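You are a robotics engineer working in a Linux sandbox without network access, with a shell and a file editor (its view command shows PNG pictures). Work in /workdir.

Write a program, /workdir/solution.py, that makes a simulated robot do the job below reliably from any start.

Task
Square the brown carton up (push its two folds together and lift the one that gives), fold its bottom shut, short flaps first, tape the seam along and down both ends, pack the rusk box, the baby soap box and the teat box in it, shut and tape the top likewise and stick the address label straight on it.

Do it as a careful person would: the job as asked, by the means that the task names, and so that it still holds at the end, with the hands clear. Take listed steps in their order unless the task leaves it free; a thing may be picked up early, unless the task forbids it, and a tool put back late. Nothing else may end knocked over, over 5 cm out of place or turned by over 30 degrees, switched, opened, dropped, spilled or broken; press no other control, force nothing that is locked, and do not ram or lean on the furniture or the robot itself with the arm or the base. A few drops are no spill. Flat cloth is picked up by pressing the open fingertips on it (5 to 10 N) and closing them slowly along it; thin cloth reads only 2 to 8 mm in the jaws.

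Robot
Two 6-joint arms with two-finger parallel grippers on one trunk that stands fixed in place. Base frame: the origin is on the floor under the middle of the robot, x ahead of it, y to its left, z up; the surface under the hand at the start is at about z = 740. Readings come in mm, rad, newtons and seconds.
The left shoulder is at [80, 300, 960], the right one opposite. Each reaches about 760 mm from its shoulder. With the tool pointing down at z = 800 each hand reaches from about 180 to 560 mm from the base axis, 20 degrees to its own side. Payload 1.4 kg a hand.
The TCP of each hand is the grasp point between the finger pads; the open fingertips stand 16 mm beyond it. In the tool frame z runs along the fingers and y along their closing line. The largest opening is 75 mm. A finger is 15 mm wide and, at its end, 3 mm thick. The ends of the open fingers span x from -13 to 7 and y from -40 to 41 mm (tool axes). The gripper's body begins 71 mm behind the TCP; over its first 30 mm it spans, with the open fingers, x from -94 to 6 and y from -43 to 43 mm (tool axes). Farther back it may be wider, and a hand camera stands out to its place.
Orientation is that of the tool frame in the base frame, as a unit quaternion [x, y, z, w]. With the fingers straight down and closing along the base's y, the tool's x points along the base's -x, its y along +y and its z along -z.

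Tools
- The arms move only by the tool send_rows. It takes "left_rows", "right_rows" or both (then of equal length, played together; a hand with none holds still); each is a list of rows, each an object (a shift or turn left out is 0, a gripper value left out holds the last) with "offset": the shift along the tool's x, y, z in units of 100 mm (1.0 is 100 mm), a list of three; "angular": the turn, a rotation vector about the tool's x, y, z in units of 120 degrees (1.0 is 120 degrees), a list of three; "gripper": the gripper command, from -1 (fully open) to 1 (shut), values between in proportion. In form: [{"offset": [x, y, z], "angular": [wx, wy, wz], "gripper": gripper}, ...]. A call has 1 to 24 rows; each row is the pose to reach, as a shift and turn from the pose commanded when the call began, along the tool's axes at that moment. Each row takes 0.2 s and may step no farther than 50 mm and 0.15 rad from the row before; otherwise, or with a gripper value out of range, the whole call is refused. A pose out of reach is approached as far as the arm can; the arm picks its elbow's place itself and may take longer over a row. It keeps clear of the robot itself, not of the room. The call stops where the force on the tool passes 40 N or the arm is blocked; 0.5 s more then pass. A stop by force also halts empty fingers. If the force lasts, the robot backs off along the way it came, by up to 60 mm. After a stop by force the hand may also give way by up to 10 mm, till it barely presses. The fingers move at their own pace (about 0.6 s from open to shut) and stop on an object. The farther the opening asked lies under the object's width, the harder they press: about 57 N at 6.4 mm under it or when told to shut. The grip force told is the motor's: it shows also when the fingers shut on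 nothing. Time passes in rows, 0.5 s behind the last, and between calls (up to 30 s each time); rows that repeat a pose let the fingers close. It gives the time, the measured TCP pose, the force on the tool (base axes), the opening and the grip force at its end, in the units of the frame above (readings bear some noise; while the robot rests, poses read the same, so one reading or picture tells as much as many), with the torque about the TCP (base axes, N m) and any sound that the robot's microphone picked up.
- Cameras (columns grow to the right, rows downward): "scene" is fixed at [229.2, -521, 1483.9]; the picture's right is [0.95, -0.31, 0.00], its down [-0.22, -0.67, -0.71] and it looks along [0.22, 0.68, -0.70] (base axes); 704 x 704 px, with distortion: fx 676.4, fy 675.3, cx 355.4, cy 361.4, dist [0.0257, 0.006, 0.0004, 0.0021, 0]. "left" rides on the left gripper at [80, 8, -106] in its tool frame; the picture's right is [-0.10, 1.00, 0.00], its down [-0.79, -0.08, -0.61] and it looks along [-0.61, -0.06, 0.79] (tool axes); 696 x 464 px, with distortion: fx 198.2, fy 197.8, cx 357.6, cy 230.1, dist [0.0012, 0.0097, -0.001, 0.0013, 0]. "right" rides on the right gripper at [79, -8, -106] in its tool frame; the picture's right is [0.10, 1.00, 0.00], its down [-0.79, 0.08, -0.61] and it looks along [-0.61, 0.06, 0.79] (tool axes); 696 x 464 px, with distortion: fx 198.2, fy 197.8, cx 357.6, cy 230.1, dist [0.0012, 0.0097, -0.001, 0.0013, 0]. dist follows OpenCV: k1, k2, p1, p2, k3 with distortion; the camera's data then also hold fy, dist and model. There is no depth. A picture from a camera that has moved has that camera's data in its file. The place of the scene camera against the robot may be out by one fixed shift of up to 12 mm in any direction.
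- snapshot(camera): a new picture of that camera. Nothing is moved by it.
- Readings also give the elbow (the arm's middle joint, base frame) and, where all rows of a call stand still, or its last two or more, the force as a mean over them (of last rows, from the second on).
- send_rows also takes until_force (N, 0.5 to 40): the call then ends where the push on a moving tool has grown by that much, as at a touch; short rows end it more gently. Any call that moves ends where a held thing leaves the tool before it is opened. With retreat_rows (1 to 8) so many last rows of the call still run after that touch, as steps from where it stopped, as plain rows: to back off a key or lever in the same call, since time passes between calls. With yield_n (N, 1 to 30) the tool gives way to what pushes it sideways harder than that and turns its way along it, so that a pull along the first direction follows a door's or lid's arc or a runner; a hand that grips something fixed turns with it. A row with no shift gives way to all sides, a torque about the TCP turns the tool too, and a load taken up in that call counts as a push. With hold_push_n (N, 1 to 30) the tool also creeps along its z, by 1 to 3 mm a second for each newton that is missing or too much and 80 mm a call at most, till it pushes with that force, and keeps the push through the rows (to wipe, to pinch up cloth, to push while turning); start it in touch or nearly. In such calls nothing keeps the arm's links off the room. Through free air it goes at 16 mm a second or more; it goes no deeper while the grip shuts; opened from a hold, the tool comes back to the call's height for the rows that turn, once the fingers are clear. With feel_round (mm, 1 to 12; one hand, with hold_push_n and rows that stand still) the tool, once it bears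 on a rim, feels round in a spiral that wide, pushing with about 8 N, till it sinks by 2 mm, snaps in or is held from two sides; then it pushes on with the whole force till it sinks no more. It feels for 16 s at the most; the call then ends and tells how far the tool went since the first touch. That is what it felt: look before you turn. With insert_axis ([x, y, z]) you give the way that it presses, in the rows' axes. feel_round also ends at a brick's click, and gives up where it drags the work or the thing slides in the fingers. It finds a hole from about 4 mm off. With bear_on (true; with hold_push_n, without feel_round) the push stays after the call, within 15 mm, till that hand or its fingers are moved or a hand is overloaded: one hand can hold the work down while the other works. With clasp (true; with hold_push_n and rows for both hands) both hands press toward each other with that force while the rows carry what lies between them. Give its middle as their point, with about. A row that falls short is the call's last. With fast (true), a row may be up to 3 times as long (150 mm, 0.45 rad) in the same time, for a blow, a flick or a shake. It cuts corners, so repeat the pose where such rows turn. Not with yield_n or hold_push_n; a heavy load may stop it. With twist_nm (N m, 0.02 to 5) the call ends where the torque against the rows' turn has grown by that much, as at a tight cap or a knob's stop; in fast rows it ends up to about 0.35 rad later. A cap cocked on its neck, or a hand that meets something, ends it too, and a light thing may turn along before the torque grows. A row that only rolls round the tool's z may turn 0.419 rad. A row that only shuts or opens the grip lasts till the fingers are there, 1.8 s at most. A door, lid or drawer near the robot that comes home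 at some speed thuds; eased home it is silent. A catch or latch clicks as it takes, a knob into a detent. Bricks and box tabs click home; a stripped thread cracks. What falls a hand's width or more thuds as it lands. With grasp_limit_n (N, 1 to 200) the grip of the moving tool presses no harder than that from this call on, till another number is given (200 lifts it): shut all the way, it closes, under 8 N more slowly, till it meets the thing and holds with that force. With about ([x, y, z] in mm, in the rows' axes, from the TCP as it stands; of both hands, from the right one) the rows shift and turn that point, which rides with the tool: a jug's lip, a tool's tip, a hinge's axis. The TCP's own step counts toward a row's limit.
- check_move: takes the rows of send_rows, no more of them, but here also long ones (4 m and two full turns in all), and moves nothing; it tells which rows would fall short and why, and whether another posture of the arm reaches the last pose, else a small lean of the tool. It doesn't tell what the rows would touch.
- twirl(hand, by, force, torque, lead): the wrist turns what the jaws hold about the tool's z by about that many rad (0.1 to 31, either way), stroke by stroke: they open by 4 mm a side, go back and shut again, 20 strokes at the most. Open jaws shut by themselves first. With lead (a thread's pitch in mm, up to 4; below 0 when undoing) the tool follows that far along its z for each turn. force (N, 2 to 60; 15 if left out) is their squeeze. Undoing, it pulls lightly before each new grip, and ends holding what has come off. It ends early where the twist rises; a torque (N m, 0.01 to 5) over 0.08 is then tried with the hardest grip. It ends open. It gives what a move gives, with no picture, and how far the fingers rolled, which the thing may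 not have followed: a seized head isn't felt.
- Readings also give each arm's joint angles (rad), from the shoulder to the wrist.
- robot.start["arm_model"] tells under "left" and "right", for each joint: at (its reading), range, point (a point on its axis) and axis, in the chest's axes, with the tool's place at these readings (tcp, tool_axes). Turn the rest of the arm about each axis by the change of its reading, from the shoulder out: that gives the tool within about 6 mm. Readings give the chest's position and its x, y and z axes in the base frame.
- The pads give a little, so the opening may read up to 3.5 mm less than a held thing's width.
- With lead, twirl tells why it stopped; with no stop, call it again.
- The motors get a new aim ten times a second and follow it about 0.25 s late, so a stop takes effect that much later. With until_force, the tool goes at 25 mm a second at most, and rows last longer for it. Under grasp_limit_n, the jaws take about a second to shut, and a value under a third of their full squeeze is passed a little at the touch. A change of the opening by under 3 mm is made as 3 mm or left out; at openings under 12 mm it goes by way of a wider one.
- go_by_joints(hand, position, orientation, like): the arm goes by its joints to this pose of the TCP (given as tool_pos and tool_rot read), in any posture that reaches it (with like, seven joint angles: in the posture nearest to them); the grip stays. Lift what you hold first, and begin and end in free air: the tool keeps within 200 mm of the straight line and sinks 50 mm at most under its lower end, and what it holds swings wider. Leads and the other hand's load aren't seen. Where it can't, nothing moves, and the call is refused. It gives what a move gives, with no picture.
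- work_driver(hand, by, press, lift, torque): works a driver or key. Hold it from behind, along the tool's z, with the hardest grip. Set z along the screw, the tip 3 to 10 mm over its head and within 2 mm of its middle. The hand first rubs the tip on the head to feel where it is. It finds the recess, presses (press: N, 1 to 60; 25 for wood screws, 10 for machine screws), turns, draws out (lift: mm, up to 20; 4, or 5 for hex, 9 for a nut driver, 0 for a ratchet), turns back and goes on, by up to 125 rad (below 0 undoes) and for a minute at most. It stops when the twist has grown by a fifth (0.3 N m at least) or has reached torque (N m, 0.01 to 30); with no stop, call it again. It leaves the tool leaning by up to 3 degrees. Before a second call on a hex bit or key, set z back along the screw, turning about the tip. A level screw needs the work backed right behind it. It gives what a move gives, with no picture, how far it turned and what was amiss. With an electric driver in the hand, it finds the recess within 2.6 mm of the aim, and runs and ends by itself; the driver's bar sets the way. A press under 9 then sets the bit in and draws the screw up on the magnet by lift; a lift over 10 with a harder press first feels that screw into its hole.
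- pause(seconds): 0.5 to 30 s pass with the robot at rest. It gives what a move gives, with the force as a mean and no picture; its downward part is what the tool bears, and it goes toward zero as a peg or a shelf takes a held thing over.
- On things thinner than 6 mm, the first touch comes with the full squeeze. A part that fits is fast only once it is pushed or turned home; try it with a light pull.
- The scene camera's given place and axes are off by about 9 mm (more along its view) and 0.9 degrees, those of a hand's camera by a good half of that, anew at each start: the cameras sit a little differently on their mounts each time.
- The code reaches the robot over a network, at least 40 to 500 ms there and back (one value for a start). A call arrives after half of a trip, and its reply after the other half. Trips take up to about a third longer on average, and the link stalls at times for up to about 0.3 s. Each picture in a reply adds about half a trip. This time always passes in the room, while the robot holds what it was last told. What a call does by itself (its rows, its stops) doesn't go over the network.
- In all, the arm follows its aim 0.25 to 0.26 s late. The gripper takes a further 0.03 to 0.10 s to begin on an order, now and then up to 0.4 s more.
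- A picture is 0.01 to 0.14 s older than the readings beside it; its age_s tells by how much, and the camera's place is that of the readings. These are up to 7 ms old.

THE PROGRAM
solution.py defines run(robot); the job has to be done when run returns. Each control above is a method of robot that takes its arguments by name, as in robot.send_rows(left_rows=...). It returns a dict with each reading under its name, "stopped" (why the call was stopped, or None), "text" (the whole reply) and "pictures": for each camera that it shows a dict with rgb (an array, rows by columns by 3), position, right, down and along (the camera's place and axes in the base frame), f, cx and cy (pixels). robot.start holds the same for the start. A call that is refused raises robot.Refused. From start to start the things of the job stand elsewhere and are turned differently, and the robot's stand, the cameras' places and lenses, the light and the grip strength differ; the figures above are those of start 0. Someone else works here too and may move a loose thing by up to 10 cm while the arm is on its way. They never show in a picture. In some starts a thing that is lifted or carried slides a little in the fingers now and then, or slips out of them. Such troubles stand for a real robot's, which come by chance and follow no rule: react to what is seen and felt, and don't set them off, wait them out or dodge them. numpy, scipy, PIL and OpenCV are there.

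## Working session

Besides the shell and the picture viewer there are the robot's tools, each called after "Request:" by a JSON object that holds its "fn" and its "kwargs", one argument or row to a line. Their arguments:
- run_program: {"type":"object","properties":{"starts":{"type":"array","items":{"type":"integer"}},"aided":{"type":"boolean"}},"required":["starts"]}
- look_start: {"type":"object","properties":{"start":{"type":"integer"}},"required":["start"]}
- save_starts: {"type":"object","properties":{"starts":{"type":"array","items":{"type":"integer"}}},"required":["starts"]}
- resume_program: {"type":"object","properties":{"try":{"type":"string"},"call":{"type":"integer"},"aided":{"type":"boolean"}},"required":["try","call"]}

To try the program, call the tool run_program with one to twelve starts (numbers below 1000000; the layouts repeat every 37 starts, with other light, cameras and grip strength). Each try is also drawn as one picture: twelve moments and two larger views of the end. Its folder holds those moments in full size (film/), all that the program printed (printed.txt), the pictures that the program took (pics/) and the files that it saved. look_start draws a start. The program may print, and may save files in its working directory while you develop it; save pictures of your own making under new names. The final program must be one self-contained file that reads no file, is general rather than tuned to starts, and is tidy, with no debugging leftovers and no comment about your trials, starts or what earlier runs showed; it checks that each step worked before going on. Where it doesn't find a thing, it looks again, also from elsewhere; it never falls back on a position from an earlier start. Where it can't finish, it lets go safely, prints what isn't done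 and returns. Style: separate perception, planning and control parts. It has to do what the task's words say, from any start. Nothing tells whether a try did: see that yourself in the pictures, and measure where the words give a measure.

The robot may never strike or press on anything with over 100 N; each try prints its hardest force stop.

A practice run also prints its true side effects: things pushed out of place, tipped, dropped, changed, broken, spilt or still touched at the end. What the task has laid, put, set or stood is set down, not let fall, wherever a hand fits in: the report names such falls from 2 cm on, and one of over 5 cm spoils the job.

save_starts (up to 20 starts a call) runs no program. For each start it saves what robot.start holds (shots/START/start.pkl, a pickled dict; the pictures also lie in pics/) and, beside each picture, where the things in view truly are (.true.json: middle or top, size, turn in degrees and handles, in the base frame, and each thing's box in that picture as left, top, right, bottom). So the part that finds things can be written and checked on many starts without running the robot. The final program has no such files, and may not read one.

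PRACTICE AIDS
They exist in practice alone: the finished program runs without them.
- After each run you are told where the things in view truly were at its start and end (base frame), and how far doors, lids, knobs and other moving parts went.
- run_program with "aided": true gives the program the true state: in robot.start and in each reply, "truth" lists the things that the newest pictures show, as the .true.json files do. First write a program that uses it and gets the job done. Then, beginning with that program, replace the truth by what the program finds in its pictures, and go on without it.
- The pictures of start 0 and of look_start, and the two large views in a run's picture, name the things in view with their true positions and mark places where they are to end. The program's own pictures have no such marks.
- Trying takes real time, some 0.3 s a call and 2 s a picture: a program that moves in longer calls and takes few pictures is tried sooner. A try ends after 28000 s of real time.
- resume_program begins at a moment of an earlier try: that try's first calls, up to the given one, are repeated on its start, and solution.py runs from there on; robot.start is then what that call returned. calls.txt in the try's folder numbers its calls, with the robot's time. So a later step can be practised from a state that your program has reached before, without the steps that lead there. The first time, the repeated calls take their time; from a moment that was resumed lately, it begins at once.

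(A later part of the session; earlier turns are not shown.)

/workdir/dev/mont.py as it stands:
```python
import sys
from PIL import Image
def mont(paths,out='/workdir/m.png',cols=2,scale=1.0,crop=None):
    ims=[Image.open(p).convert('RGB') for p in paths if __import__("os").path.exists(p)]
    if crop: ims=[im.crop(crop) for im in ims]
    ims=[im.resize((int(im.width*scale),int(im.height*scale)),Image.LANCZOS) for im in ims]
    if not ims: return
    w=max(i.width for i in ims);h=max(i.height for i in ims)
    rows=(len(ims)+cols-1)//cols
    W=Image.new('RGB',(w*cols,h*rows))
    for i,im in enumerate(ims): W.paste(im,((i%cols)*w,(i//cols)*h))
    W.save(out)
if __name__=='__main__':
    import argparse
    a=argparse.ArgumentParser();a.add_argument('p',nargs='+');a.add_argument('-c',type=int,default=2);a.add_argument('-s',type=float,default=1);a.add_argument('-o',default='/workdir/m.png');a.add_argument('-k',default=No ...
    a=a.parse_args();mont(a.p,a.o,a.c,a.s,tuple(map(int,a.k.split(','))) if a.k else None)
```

View /workdir/m.png

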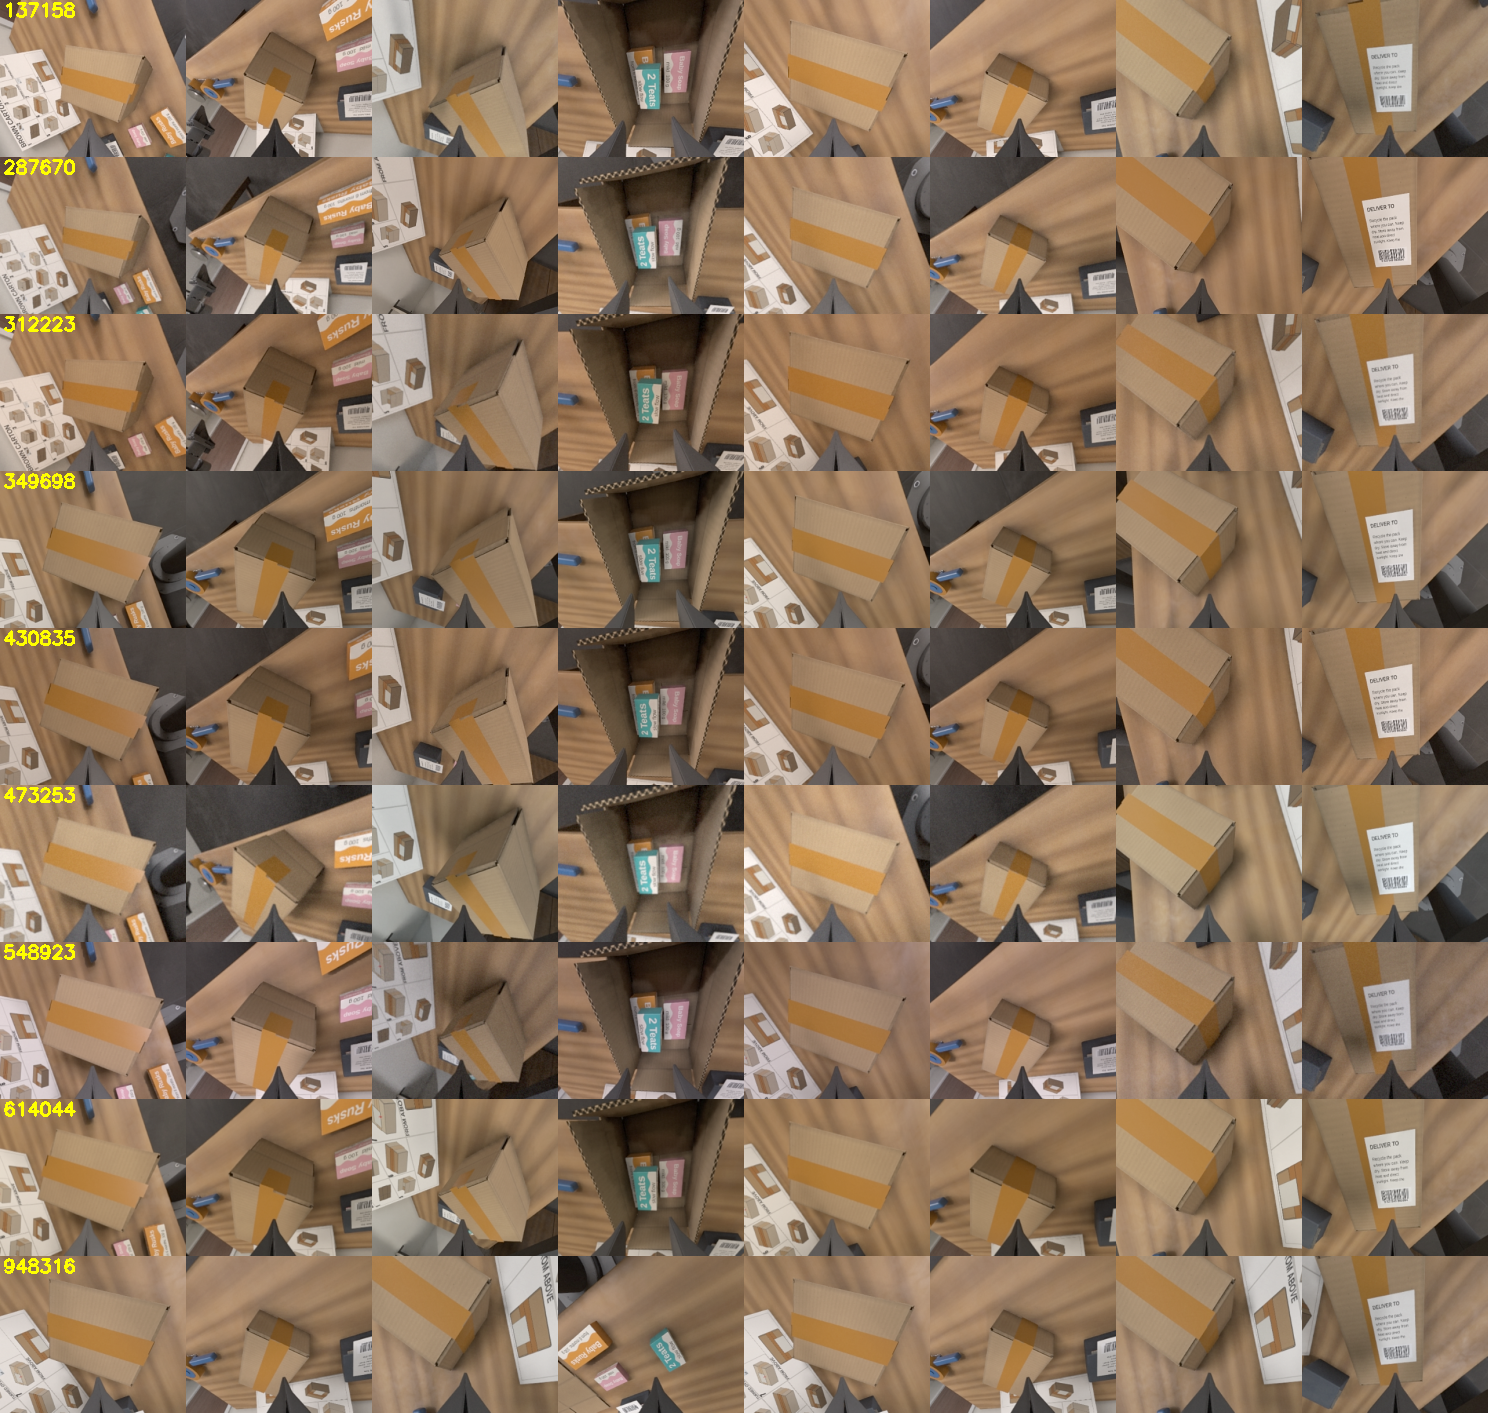

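View /workdir/runs/130_start575634/film.png

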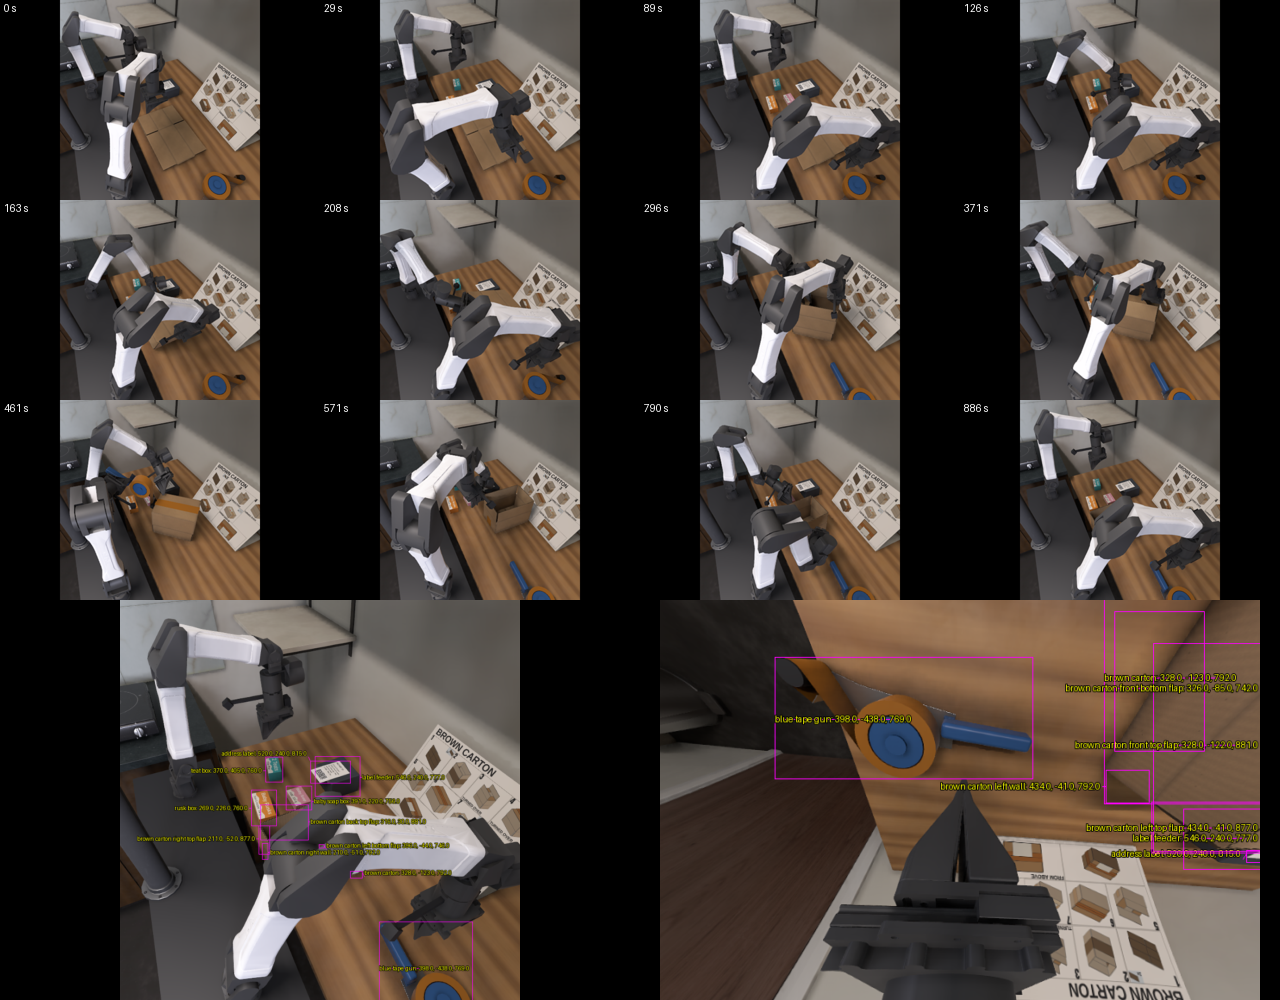

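```bash
cd /workdir && sed -n '/    def tumble(/,/    def turn_over(/p' src/g_job.py; grep -n -A9 "^def settled\|^def way_onto_wall\|^def way_upright\|^def wall_touches" src/f_poses.py | cut -d- -f2- | awk 'NF'; awk '$2>520 && $2<680' runs/130_start575634/calls.txt | awk '{printf "%s:%s%s ", $1,$2,($4=="snapshot"?"*":"")}'; echo; ls runs/130_start575634/pics | grep png | tail -34 | tr '\n' ' '; cat dev/keyviews.py
```

```text
    def tumble(self, way, axle):
        """Clasps the carton between the fingertips, at both ends of an axle across it, and takes it along way(its pose)."""
        arms, carton, slack = self.arms, self.room.carton, 0.0
        normals = {hand: SIDE[hand] * Y for hand in HANDS}

        def aim(hand, C, out, push=0):
            T = C @ moved(touches[hand], normals[hand] * out)
            return arms.leaning(hand, T, [(-push * C[:3, :3] @ normals[hand], tip_of(T))])

        for _ in range(3):
            before = carton.pose
            touches = {hand: best_touch(hand, wall_touches(before, axle, n), [before @ pose(20 * n), *way(before)],
                                        self.room.blocks(but=("carton",))) for hand, n in normals.items()}
            for hand in HANDS[::-1]:
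                self.approach(hand, "carton", lambda: aim(hand, carton.pose, 20), 0, SHUT)
            if near(before, carton.pose, 12, 0.1):
                break
        arms.lines({hand: aim(hand, carton.pose, 2) for hand in HANDS}, step=8)
        for C in [carton.pose] * 2 + way(carton.pose):
            arms.lines({hand: aim(hand, C, slack, 9) for hand in HANDS}, step=10, turn=0.1)
            beyond = np.mean([normals[hand] @ (tip_of(inv(C) @ arms.read[hand]) - tip_of(touches[hand])) for hand in HANDS])
            slack += 0.7 * (beyond - slack) * (not DRY)
            carton.pose = C
            note(self, f"clasp {beyond:.0f}"); tumble_note(self, C)
            if slack < -14:
                raise Trouble("the carton is not between the hands")
        arms.lines({hand: aim(hand, C, slack + 2) for hand in HANDS}, step=4)
        arms.lines({hand: aim(hand, C, 22) for hand in HANDS}, step=10)

    def turn_over(self):
165:def wall_touches(C, axle, normal):
    """Ways to touch the carton where an axle comes out of a long wall, in the carton's frame."""
    point = app(C, axle + normal * (HALF_WIDTH + CARD))
    return [inv(C) @ wall_touch(point, C[:3, :3] @ normal, lean, slant) for lean in range(-70, 71, 7) for slant in (36, 45, 54)]
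def tumbled(spot, height, deg):
    """The upside-down carton over a spot, its middle at this height, rolled away from the robot by deg."""
    return shadow(spot) @ pose(Z * height, rot(Y, deg))
-
176:def way_onto_wall(spot, C, lift):
    stages = (165 + lift, 30), (180, 60), (END + 22, 90), (END - 3, 90)
    lifted = [raised(C, height) for height in range(20, lift + 1, 35)]
    return [*lifted, between(lifted[-1], tumbled(spot, 165 + lift, 15), 0.6)] + [tumbled(spot, *stage) for stage in stages]
182:def way_upright(spot, C):
    stages = (END + 20, 90), (145, 120), (125, 150), (78, 180), (TOP - 1, 180)
    return [raised(C, 12)] + [tumbled(spot, *stage) for stage in stages]
187:def settled(C, quarters):
    """How the carton on these ways comes to rest after so many quarter turns."""
    return tumbled(pose(C[:3, 3], rot(Z, heading(C[:3, 1]) - 90)), (HALF_HEIGHT + FLAP, END, TOP)[quarters], 90 * quarters)
FLOOR = 2 * CARD + 0.5 - TOP
BERTHS = {"rusk box": (20, -38, 0, -18), "baby soap box": (10, 32, 0, 9), "teat box": (20, -29, 40, -9)}     # x, y, height, tilt
def berth(name):
217:523.9 218:524.4* 219:526.4 220:529.5 221:530.0* 222:532.1 223:533.9 224:535.6 225:536.9 226:538.4 227:541.0 228:543.1 229:545.5 230:547.7 231:549.3 232:551.2 233:552.8 234:557.3 235:557.7* 236:564.4 237:566.6 238:567.0* 239:570.7 240:571.2* 241:577.5 242:578.1* 243:580.8 244:581.4* 245:583.9 246:586.7 247:589.4 248:592.2 249:595.3 250:595.8* 251:601.8 252:603.4 253:603.9* 254:609.9 255:612.5 256:613.0* 257:623.3 258:623.8* 259:630.6 260:632.7 261:633.1* 262:638.5 263:638.9* 264:642.8 265:647.6 266:648.0* 267:650.1 268:651.5 269:652.0* 270:654.1 271:655.2 272:655.6* 273:657.9 274:659.4 275:661.0 276:662.3 277:663.9 278:667.1 279:669.5 280:671.6 281:673.8 282:675.4 283:677.4 284:678.9 
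277_right.png 280_right.png 282_right.png 284_right.png 290_left.png 294_left.png 297_left.png 299_left.png 302_left.png 305_right.png 308_left.png 311_right.png 314_left.png 329_right.png 332_right.png 334_right.png 336_right.png 339_right.png 342_right.png 344_right.png 346_right.png 348_right.png 354_left.png 358_left.png 361_left.png 363_left.png 365_right.png 368_left.png 382_left.png 385_left.png 387_left.png 390_left.png 392_right.png 396_left.png import sys,glob,re,json,cv2,numpy as np
rows=[]
for run in sys.argv[1:]:
    P=sorted(glob.glob(f'runs/{run}/pics/*.png'))[3:]
    s=''.join(p.split('_')[-1][0] for p in P); n=[int(p.split('/')[-1][:3]) for p in P]
    pos=[np.array(json.load(open(p[:-3]+'json'))['position']) for p in P]
    # after the long run of calls that tapes: one right view (gun put down), left views, one right view
    ends=[i+m.end()-1 for i in range(20,len(s)) if n[i]-n[i-1]>22 and s[i-1]=='r' and (m:=re.match('r+l{3,}r',s[i:]))]
    lab=[i for i in range(ends[-1],len(s)) if s[i]=='r' and n[i]-n[i-1]>14]
    pk=[i for i in range(ends[0],ends[-1]) if s[i:i+2]=='lr' and s[i-6:i]=='l'*6]
    sel=[ends[0]-2,ends[0]-1,ends[0],pk[-1] if pk else 0,ends[-1]-2,ends[-1]-1,ends[-1],lab[0] if lab else 0]
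    if len(ends)!=2: print(run,'seam checks',len(ends))
    row=[]
    for i in sel:
        im=cv2.imread(P[i])[0:270,200:520]; im=(255*(im/255.)**0.7).astype(np.uint8)
        row.append(cv2.resize(im,None,fx=.58,fy=.58,interpolation=cv2.INTER_AREA))
    row=np.hstack(row); cv2.putText(row,run.split('start')[1],(3,16),0,.6,(0,255,255),2); rows.append(row)
cv2.imwrite('m.png',np.vstack(rows))
```

```bash
cd /workdir && ls runs/130_start575634/pics | grep png | tail -50 | head -18 | tr '\n' ' '; P=$(ls runs/130_start575634/pics/*.png | tail -38 | head -16); echo $P | sed 's#runs/130_start575634/pics/##g'; python3 dev/mont.py $P -c 4 -s 0.55
```

```text
125_right.png 128_right.png 131_right.png 187_left.png 196_right.png 199_right.png 201_right.png 206_right.png 243_right.png 245_left.png 248_left.png 250_left.png 254_right.png 256_right.png 259_left.png 274_right.png 277_right.png 280_right.png 254_right.png 256_right.png 259_left.png 274_right.png 277_right.png 280_right.png 282_right.png 284_right.png 290_left.png 294_left.png 297_left.png 299_left.png 302_left.png 305_right.png 308_left.png 311_right.png
```

View /workdir/m.png

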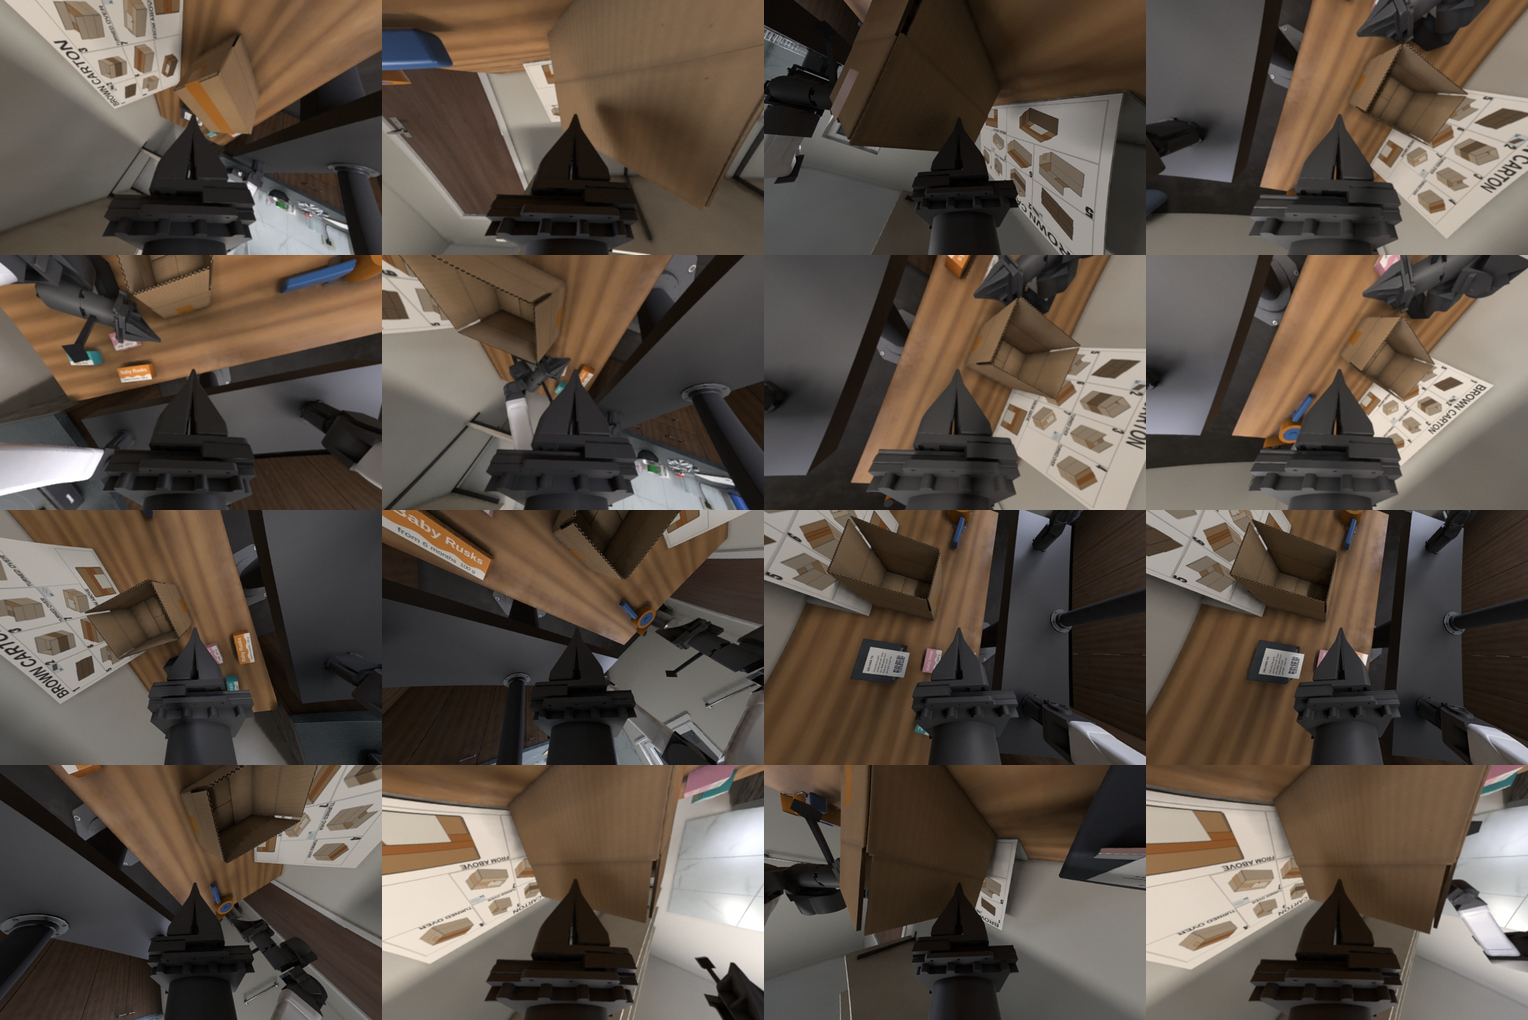

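```bash
cd /workdir && printf 'def run(robot):\n    r=robot.start\n    print(r["left_tool_pos"],r["right_tool_pos"],r["left_contact_force"],r["right_contact_force"])\n    print([t.get("tilt") for t in robot.snapshot(camera="scene")["truth"] if t["name"]=="brown carton"])\n' > solution.py
```

```text
(no output)
```

Request:
{"fn": "resume_program", "kwargs": {
  "try": "130_start575634",
  "call": 230,
  "aided": true
}}

```text
start 575634: the program ran to its end; ended at 549 s after 1 calls; force stops 0; side effects: carton is still touched; carton back is still touched; picture: runs/131_start575634/film.png
truly, at the start (base frame, mm): brown carton middle [386.0, 5.0, 742.0], turned -90.0 degrees; rusk box middle [269.0, 226.0, 760.0], turned -96.0 degrees; brown carton inside top [341.0, 5.0, 818.0], turned -90.0 degrees; baby soap box middle [391.0, 220.0, 756.0], turned -90.0 degrees; teat box middle [370.0, 405.0, 760.0], turned -102.0 degrees; address label middle [520.0, 240.0, 815.0], turned -90.0 degrees; brown carton front bottom flap middle [297.0, 5.0, 742.0], turned to 0.0 degrees (shut 90.0, open 0.0); brown carton left bottom flap middle [301.0, 40.0, 748.0], turned to 0.0 degrees (shut 90.0, open 0.0); brown carton back bottom flap middle [297.0, -145.0, 751.0], turned to 0.0 degrees (shut 90.0, open 0.0); brown carton left wall middle [386.0, 40.0, 748.0], turned to 2.0 degrees (shut 90.0, open 0.0); brown carton back wall middle [386.0, -145.0, 751.0], turned to 178.0 degrees (shut 90.0, open 0.0); brown carton right bottom flap middle [301.0, -180.0, 744.0], turned to -0.0 degrees (shut 90.0, open 0.0); brown carton right wall middle [386.0, -180.0, 744.0], turned to 2.0 degrees (shut 90.0, open 0.0); brown carton left top flap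 middle [471.0, 40.0, 748.0], turned to 0.0 degrees (shut 90.0, open 0.0); brown carton front top flap middle [475.0, 5.0, 742.0], turned to 0.0 degrees (shut 90.0, open 0.0); label feeder middle [546.0, 240.0, 777.0], turned -90.0 degrees
truly, at the end (base frame, mm): brown carton middle [364.0, -119.0, 905.0], turned 6.0 degrees; rusk box middle [269.0, 226.0, 760.0], turned -96.0 degrees; brown carton inside top [389.0, -40.0, 939.0], turned 6.0 degrees; baby soap box middle [391.0, 220.0, 756.0], turned -90.0 degrees; teat box middle [370.0, 405.0, 760.0], turned -102.0 degrees; address label middle [520.0, 240.0, 815.0], turned -90.0 degrees; brown carton back wall middle [355.0, 35.0, 905.0], turned to 91.5 degrees (shut 90.0, open 0.0); brown carton back top flap middle [294.0, 30.0, 841.0], turned to 1.6 degrees (shut 90.0, open 0.0); brown carton front top flap middle [303.0, -123.0, 841.0], turned to -0.8 degrees (shut 90.0, open 0.0); brown carton front bottom flap middle [396.0, -78.0, 942.0], turned to 90.2 degrees (shut 90.0, open 0.0); brown carton back bottom flap middle [393.0, -1.0, 941.0], turned to 90.3 degrees (shut 90.0, open 0.0); brown carton left bottom flap middle [339.0, -46.0, 990.0], turned to 89.9 degrees (shut 90.0, open 0.0); brown carton left wall middle [279.0, -50.0, 983.0], turned to 88.5 degrees (shut 90.0, open 0.0); brown carton left top flap middle [221.0, -53.0, 921.0], turned to 0.0 degrees (shut 90.0, open 0.0); label feeder middle [546.0, 240.0, 777.0], turned -90.0 degrees; blue tape gun middle [398.0, -438.0, 769.0], turned -95.0 degrees
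truly, parts that move: brown carton front bottom flap turns from 90 (shut) to 0 (open) degrees: 0 at the start, -0.8 to 90.3 on the way, 90.2 at the end; brown carton left bottom flap turns from 90 (shut) to 0 (open) degrees: 0 at the start, -9.8 to 160.3 on the way, 89.9 at the end; brown carton back bottom flap turns from 90 (shut) to 0 (open) degrees: 0 at the start, -1.4 to 90.3 on the way, 90.3 at the end; brown carton left wall turns from 90 (shut) to 0 (open) degrees: 2 at the start, 2 to 135 on the way, 88.5 at the end; brown carton back wall turns from 90 (shut) to 0 (open) degrees: 178 at the start, 45 to 178 on the way, 91.5 at the end; brown carton right bottom flap turns from 90 (shut) to 0 (open) degrees: -0 at the start, -0 to 90 on the way, 89.9 at the end; brown carton right wall turns from 90 (shut) to 0 (open) degrees: 2 at the start, 2 to 135 on the way, 88.5 at the end; brown carton left top flap turns from 90 (shut) to 0 (open) degrees: 0 at the start, 0 to 0 on the way, 0 at the end
[348.6, 47.2, 891.9] [357.0, -127.0, 892.2] [-10.1, 8.1, 3.7] [-6.7, -9.4, 3.3]
[89]
```

```bash
cd /workdir && cp dev/final_v4.py solution.py; ls runs/131_start575634/pics; grep -A1 "clasp" runs/117_start934567/log.txt | cut -c1-150 | head -20; sed -n '/    def match(/,/    def find(/p' src/e_vision.py
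```

```text
271_scene.json
271_scene.png
[584] clasp -5 Le[19,9,-6]F[-4,-6,0] Re[-5,-21,-12]F[7,6,-1] bb=90 fb=90 lb=90 lw=87 rb=90 d[5,1,0] 1.0deg t90
     left wall[-107,-1,0] right wall[117,3,0] back wall[7,77,0] brown carton[3,-75,0]
[586] clasp -5 Le[22,11,-6]F[-5,-7,0] Re[-5,-23,-12]F[11,7,-3] bb=90 fb=90 lb=90 lw=87 rb=90 d[6,2,0] 1.0deg t90
     left wall[-106,0,0] right wall[118,4,0] back wall[8,79,0] brown carton[5,-75,0]
[587] clasp -5 Le[22,11,-9]F[-6,-4,2] Re[-6,-25,-15]F[6,7,0] bb=90 fb=90 lb=90 lw=87 rb=90 d[7,1,-4] 1.0deg t90
     left wall[-105,-2,-4] right wall[119,3,-4] back wall[8,77,-4] brown carton[5,-76,-4]
[590] clasp -5 Le[9,16,-13]F[-3,-6,3] Re[2,-22,-16]F[0,8,1] bb=90 fb=90 lb=90 lw=87 rb=90 d[7,-1,-3] 1.0deg t91
     left wall[-105,-2,-2] right wall[119,0,-4] back wall[11,76,-2] brown carton[5,-77,-4]
[592] clasp -4 Le[-4,20,-20]F[0,-6,4] Re[9,-18,-10]F[0,11,-2] bb=90 fb=90 lb=90 lw=87 rb=90 d[8,-1,-3] -1.0deg t90
     left wall[-104,1,-1] right wall[119,-4,-4] back wall[13,75,-2] brown carton[3,-78,-3]
[594] clasp -4 Le[-6,16,-13]F[1,-8,1] Re[6,-17,-12]F[-2,10,0] bb=90 fb=90 lb=90 lw=87 rb=90 d[8,-2,-1] -2.0deg t91
     left wall[-104,1,0] right wall[119,-4,-1] back wall[12,75,1] brown carton[3,-78,-1]
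[596] clasp -4 Le[-6,14,-10]F[1,-8,1] Re[0,-17,-11]F[-2,10,0] bb=90 fb=90 lb=90 lw=87 rb=90 d[8,-1,1] -77.0deg t92
     left wall[-104,2,0] right wall[120,-4,2] back wall[14,75,2] brown carton[2,-78,0]
[598] clasp -4 Le[-8,12,-2]F[1,-10,-3] Re[-3,-18,-9]F[-1,11,-1] bb=90 fb=90 lb=90 lw=87 rb=90 d[-3,-2,-2] 89.0deg t87
     left wall[-114,-7,-2] right wall[108,3,-2] back wall[-4,75,0] brown carton[-2,-78,-2]
--
[636] clasp -3 Le[3,7,-8]F[2,-9,-2] Re[6,-6,-3]F[4,14,-4] bb=90 fb=90 lb=90 rb=90 d[0,-79,-69] -88.3deg t87
     right wall[111,6,5] back wall[0,77,2] brown carton[0,-76,7]
[637] clasp -4 Le[5,9,-8]F[3,-12,-3] Re[9,-8,-4]F[3,16,-4] bb=90 fb=90 lb=90 rb=90 d[0,-79,-66] -88.3deg t87
    def match(self, view, name, span=0, turn=0, scatter=1.0):
        """Fits a thing to a picture, searching so far round its target; tells the quality, the changes and the doubt left."""
        def merit(change, _, quality, leap):
            if name == "carton" and self.room.carton.taped:
                C = nudged(self.pose_of(name), leap[:6] + change[:6])
                quality += sum(worth * tape_cover(view.nudged(change[-6:]), C, *line[1:]) for line, worth in zip(TAPE_LINES, TAPE_WORTH))
            return quality - LEAP_COST * leap.any()

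        calibration, slot, shape = self.arms.calibration[view.hand], self.slots[name], self.shape(name)
        view.camera = calibration.camera(view.reading, view.given)
        effect = np.zeros((len(slot) + 6, len(self.doubt)))
        effect[:-6, slot] = np.eye(len(slot))
        effect[-6:, self.slots[view.hand]] = np.transpose([
            10 * change_from(view.camera, calibration.nudged(step).camera(view.reading, view.given)) for step in np.eye(15) / 10])
        prior = effect @ self.doubt @ effect.T + np.diag(np.r_[np.zeros(len(slot)), CAMERA_NOISE ** 2])
        leaps = [np.pad(leap, (0, len(slot) - 6)) for leap in [np.zeros(6)] + (self.places(view, name, span, turn) if span else [])]
        fits = [(*fit(view, lambda change: shape(leap + change), self.screens(name), prior, scatter), leap) for leap in leaps]
        change, posterior, quality, leap = max(fits, key=lambda found: merit(*found))
        sight_note(self, view, name, fits)
        gain = self.doubt @ effect.T @ np.linalg.pinv(prior, 1e-9, hermitian=True)
        changes = gain @ change
        changes[slot] += leap
        return quality - LEAP_COST * leap.any(), changes, self.doubt - gain @ (prior - posterior) @ gain.T

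    def sight(self, views, name, span=0, turn=0, scatter=1.0):
        """Searches pictures for a thing, so far round their targets, and learns from the best fit; tells if it was seen."""
        quality, changes, doubt = max((self.match(view, name, span, turn, scatter) for view in views), key=lambda found: found[0])
        if quality < GOOD_FIT[name]:
            return False
        self.doubt = doubt
        for other, slot in self.slots.items():
            if other in HANDS:
                self.arms.recalibrate(other, self.arms.calibration[other].nudged(changes[slot]))
            elif other == "carton" and self.room.carton:
                vars(self.room.carton).update(vars(self.room.carton.nudged(changes[slot])))
            elif other in self.room.things:
                self.room.place(other, nudged(self.pose_of(other), changes[slot]))
        return True

    def viewpoints(self, hand, points, name, normal):
        """Free and reachable poses from which the hand's camera sees these points well, good and near ones first."""
        def worth(T):
            x, y, z = (app(inv(T), points) - CAMERA_PLACE).T
            eye = app(T, CAMERA_PLACE)
            free = (x < 0.12 * z) & (-x < 0.55 * z + np.minimum(abs(y), 0.5 * z)) & (abs(y) < 1.1 * z)
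            return (free * in_sight(eye, points, screens, clearance.other_arm) * (unit(eye - points) @ normal)).mean()

        arms, middle = self.arms, points.mean(0)
        clearance, screens = arms.clearance(hand), self.screens(name)
        least = 190 + 0.7 * np.linalg.norm(points - middle, axis=1).max()
        turns = [aimed(tilt, yaw, roll) for tilt in (6, 20, 34, 48) for yaw in range(-150, 181, 30) for roll in range(-160, 161, 40)]
        for further in ((0, 80), (-40, 40), (-80, -60, -20)):
            poses = [put(middle, R, CAMERA_PLACE + LINE_OF_SIGHT * (least + more)) for R in turns for more in further]
            poses = [(worth(T), T) for T in poses if is_easy(hand, T) and (clearance(joints(hand, T)) > clearance.wanted).all()]
            enough = max([0.2] + [0.85 * value for value, _ in poses])
            poses = [(stride(hand, T, arms.aim[hand]) / 4000 - value, T) for value, T in poses if value > enough]
            if len(poses) > 1:
                break
        return [T for _, T in sorted(poses, key=lambda rated: rated[0])]

    def views(self, hand, points, name, count, here=False, normal=Z):
        """Pictures of these points: the first from near by, each further one from as different a posture as there is."""
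        used, middle = [], middle_of(points)
        if here:
            yield self.view(hand, middle)
        poses = self.viewpoints(hand, points, name, normal)
        for _ in poses[:count]:
            used.append(max(poses, key=lambda T: min([stride(hand, T, U) for U in used], default=0)))
            try:
                self.arms.travel(hand, used[-1], jaws=0)
            except Trouble:
                if hand in self.arms.held:
                    raise
            yield self.view(hand, middle)

    def find(self, name, hand, spread=LOOSE, here=False):
```

```bash
cd /workdir && printf 'def run(robot):\n    r=robot.start\n    print(r["left_tool_pos"],r["right_tool_pos"],r["left_contact_force"],r["right_contact_force"])\n    robot.snapshot(camera="scene")\n' > solution.py
```

```text
(no output)
```

Request:
{"fn": "resume_program", "kwargs": {
  "try": "130_start575634",
  "call": 231,
  "aided": true
}}

```text
start 575634: the program ran to its end; ended at 550 s after 1 calls; force stops 0; side effects: carton is still touched; carton back is still touched; picture: runs/132_start575634/film.png
truly, at the start (base frame, mm): brown carton middle [386.0, 5.0, 742.0], turned -90.0 degrees; rusk box middle [269.0, 226.0, 760.0], turned -96.0 degrees; brown carton inside top [341.0, 5.0, 818.0], turned -90.0 degrees; baby soap box middle [391.0, 220.0, 756.0], turned -90.0 degrees; teat box middle [370.0, 405.0, 760.0], turned -102.0 degrees; address label middle [520.0, 240.0, 815.0], turned -90.0 degrees; brown carton front bottom flap middle [297.0, 5.0, 742.0], turned to 0.0 degrees (shut 90.0, open 0.0); brown carton left bottom flap middle [301.0, 40.0, 748.0], turned to 0.0 degrees (shut 90.0, open 0.0); brown carton back bottom flap middle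 [297.0, -145.0, 751.0], turned to 0.0 degrees (shut 90.0, open 0.0); brown carton left wall middle [386.0, 40.0, 748.0], turned to 2.0 degrees (shut 90.0, open 0.0); brown carton back wall middle [386.0, -145.0, 751.0], turned to 178.0 degrees (shut 90.0, open 0.0); brown carton right bottom flap middle [301.0, -180.0, 744.0], turned to -0.0 degrees (shut 90.0, open 0.0); brown carton right wall middle [386.0, -180.0, 744.0], turned to 2.0 degrees (shut 90.0, open 0.0); brown carton left top flap middle [471.0, 40.0, 748.0], turned to 0.0 degrees (shut 90.0, open 0.0); brown carton front top flap middle [475.0, 5.0, 742.0], turned to 0.0 degrees (shut 90.0, open 0.0); label feeder middle [546.0, 240.0, 777.0], turned -90.0 degrees
truly, at the end (base frame, mm): brown carton middle [360.0, -119.0, 905.0], turned 5.0 degrees; rusk box middle [269.0, 226.0, 760.0], turned -96.0 degrees; baby soap box middle [391.0, 220.0, 756.0], turned -90.0 degrees; teat box middle [370.0, 405.0, 760.0], turned -102.0 degrees; address label middle [520.0, 240.0, 815.0], turned -90.0 degrees; brown carton back wall middle [352.0, 34.0, 905.0], turned to 91.5 degrees (shut 90.0, open 0.0); brown carton back top flap middle [292.0, 30.0, 840.0], turned to 1.4 degrees (shut 90.0, open 0.0); brown carton front top flap middle [301.0, -123.0, 840.0], turned to -0.7 degrees (shut 90.0, open 0.0); brown carton front bottom flap middle [391.0, -79.0, 943.0], turned to 90.2 degrees (shut 90.0, open 0.0); brown carton back bottom flap middle [388.0, -2.0, 942.0], turned to 90.2 degrees (shut 90.0, open 0.0); brown carton left bottom flap middle [333.0, -47.0, 990.0], turned to 89.9 degrees (shut 90.0, open 0.0); brown carton left wall middle [273.0, -50.0, 981.0], turned to 88.5 degrees (shut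 90.0, open 0.0); brown carton left top flap middle [216.0, -53.0, 918.0], turned to 0.0 degrees (shut 90.0, open 0.0); label feeder middle [546.0, 240.0, 777.0], turned -90.0 degrees; blue tape gun middle [398.0, -438.0, 769.0], turned -95.0 degrees; carton leaflet middle [743.0, -116.0, 873.0], turned -91.0 degrees
truly, parts that move: brown carton front bottom flap turns from 90 (shut) to 0 (open) degrees: 0 at the start, 0 to 90.2 on the way, 90.2 at the end; brown carton left bottom flap turns from 90 (shut) to 0 (open) degrees: 0 at the start, 0 to 90 on the way, 89.9 at the end; brown carton back bottom flap turns from 90 (shut) to 0 (open) degrees: 0 at the start, 0 to 90.3 on the way, 90.2 at the end; brown carton left wall turns from 90 (shut) to 0 (open) degrees: 2 at the start, 2 to 88.5 on the way, 88.5 at the end; brown carton back wall turns from 90 (shut) to 0 (open) degrees: 178 at the start, 91.5 to 178 on the way, 91.5 at the end; brown carton right bottom flap turns from 90 (shut) to 0 (open) degrees: -0 at the start, -0 to -0 on the way, -0 at the end; brown carton right wall turns from 90 (shut) to 0 (open) degrees: 2 at the start, 2 to 2 on the way, 2 at the end; brown carton left top flap turns from 90 (shut) to 0 (open) degrees: 0 at the start, 0 to 0 on the way, 0 at the end
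[349.6, 47.3, 868.5] [354.0, -126.9, 869.7] [-4.1, 8.5, 4.5] [-0.2, -10.5, 5.8]
```

Request:
{"fn": "resume_program", "kwargs": {
  "try": "130_start575634",
  "call": 229,
  "aided": true
}}

```text
start 575634: the program ran to its end; ended at 546 s after 1 calls; force stops 0; side effects: carton is still touched; carton back is still touched; picture: runs/133_start575634/film.png
truly, at the start (base frame, mm): brown carton middle [386.0, 5.0, 742.0], turned -90.0 degrees; rusk box middle [269.0, 226.0, 760.0], turned -96.0 degrees; brown carton inside top [341.0, 5.0, 818.0], turned -90.0 degrees; baby soap box middle [391.0, 220.0, 756.0], turned -90.0 degrees; teat box middle [370.0, 405.0, 760.0], turned -102.0 degrees; address label middle [520.0, 240.0, 815.0], turned -90.0 degrees; brown carton front bottom flap middle [297.0, 5.0, 742.0], turned to 0.0 degrees (shut 90.0, open 0.0); brown carton left bottom flap middle [301.0, 40.0, 748.0], turned to 0.0 degrees (shut 90.0, open 0.0); brown carton back bottom flap middle [297.0, -145.0, 751.0], turned to 0.0 degrees (shut 90.0, open 0.0); brown carton left wall middle [386.0, 40.0, 748.0], turned to 2.0 degrees (shut 90.0, open 0.0); brown carton back wall middle [386.0, -145.0, 751.0], turned to 178.0 degrees (shut 90.0, open 0.0); brown carton right bottom flap middle [301.0, -180.0, 744.0], turned to -0.0 degrees (shut 90.0, open 0.0); brown carton right wall middle [386.0, -180.0, 744.0], turned to 2.0 degrees (shut 90.0, open 0.0); brown carton left top flap middle [471.0, 40.0, 748.0], turned to 0.0 degrees (shut 90.0, open 0.0); brown carton front top flap middle [475.0, 5.0, 742.0], turned to 0.0 degrees (shut 90.0, open 0.0); label feeder middle [546.0, 240.0, 777.0], turned -90.0 degrees
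truly, at the end (base frame, mm): brown carton middle [372.0, -120.0, 914.0], turned 2.0 degrees; rusk box middle [269.0, 226.0, 760.0], turned -96.0 degrees; brown carton inside top [400.0, -40.0, 942.0], turned 2.0 degrees; baby soap box middle [391.0, 220.0, 756.0], turned -90.0 degrees; teat box middle [370.0, 405.0, 760.0], turned -102.0 degrees; address label middle [520.0, 240.0, 815.0], turned -90.0 degrees; brown carton back wall middle [365.0, 34.0, 906.0], turned to 91.5 degrees (shut 90.0, open 0.0); brown carton front bottom flap middle [406.0, -78.0, 947.0], turned to 90.2 degrees (shut 90.0, open 0.0); brown carton back bottom flap middle [404.0, -1.0, 942.0], turned to 90.3 degrees (shut 90.0, open 0.0); brown carton front top flap middle [307.0, -125.0, 853.0], turned to 0.5 degrees (shut 90.0, open 0.0); brown carton back top flap middle [300.0, 28.0, 845.0], turned to 0.4 degrees (shut 90.0, open 0.0); brown carton left bottom flap middle [352.0, -42.0, 996.0], turned to 90.0 degrees (shut 90.0, open 0.0); brown carton left wall middle [292.0, -45.0, 991.0], turned to 88.5 degrees (shut 90.0, open 0.0); brown carton left top flap middle [230.0, -51.0, 933.0], turned to 0.0 degrees (shut 90.0, open 0.0); label feeder middle [546.0, 240.0, 777.0], turned -90.0 degrees; blue tape gun middle [398.0, -438.0, 769.0], turned -95.0 degrees
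truly, parts that move: brown carton front bottom flap turns from 90 (shut) to 0 (open) degrees: 0 at the start, -0.8 to 90.3 on the way, 90.2 at the end; brown carton left bottom flap turns from 90 (shut) to 0 (open) degrees: 0 at the start, -9.8 to 160.3 on the way, 90 at the end; brown carton back bottom flap turns from 90 (shut) to 0 (open) degrees: 0 at the start, -1.4 to 90.3 on the way, 90.3 at the end; brown carton left wall turns from 90 (shut) to 0 (open) degrees: 2 at the start, 2 to 135 on the way, 88.5 at the end; brown carton back wall turns from 90 (shut) to 0 (open) degrees: 178 at the start, 45 to 178 on the way, 91.5 at the end; brown carton right bottom flap turns from 90 (shut) to 0 (open) degrees: -0 at the start, -0 to 90 on the way, 89.9 at the end; brown carton right wall turns from 90 (shut) to 0 (open) degrees: 2 at the start, 2 to 135 on the way, 88.5 at the end; brown carton left top flap turns from 90 (shut) to 0 (open) degrees: 0 at the start, 0 to 0 on the way, 0 at the end
[345.5, 45.1, 931.7] [361.7, -127.9, 926.1] [-9.2, 8.2, -0.5] [-5.5, -9.9, -1.9]
```

```bash
cd /workdir && cp dev/final_v4.py solution.py; grep -n -A7 "^def wall_touch(" src/f_poses.py; sed -n '/    def places(/,/^$/p' src/e_vision.py;  sed -n '/    def extent(/,/^$/p' src/e_vision.py
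```

```text
155:def wall_touch(point, normal, lean, slant):
156-    """Shut fingertips on an upright wall, slanted only about the tool's x so that their pads bear.
157-
158-    The hand comes from above, leaning away from the robot by 'lean'.
159-    """
160-    away = np.cross(normal, Z) * np.sign(normal[1])
161-    up = Z * cosd(lean) + away * sind(lean)
162-    return put(point + 2 * normal, frame(-normal * cosd(slant) - up * sind(slant), Z * sind(lean) - away * cosd(lean)))
    def places(self, view, name, span, turn):
        """Changes that take a thing to where the picture seems to show it."""
        if name == "gun":
            top, outline = raised(self.pose_of(name), 18), GUN_BLUE
        else:
            corners = self.shape(name)(np.zeros(11))[0].reshape(-1, 3)
            corners = corners[corners[:, 2] > corners[:, 2].max() - 12]
            middle, size, yaw = cv2.minAreaRect(corners[:, :2].astype(np.float32))
            top, outline = pose((*middle, np.percentile(corners[:, 2], 75)), rot(Z, yaw)), [rectangle(0, *size)]
        turns = np.arange(-turn, turn + 1, 5 if name == "carton" or turn < 10 else 10)
        leaps = likely_places(view, top, outline, TINTS.get(name), self.screens(name), span, turns)
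        if name == "carton" and self.room.carton.skew > 80:
            others = np.array([self.pose_of(other)[:3, 3] for other in TINTS if other in self.room.things])
            return [leap for leap in leaps if Obstacles({name: block(nudged(top, leap), (*size, 200))})(others).min() > 0][:9]
        return leaps[:5]

    def extent(self, name):
        """Points spread over a thing."""
        points = self.shape(name)(np.zeros(11))[0].reshape(-1, 3)
        return points[np.unique(np.rint(points / 30), axis=0, return_index=True)[1]]
```

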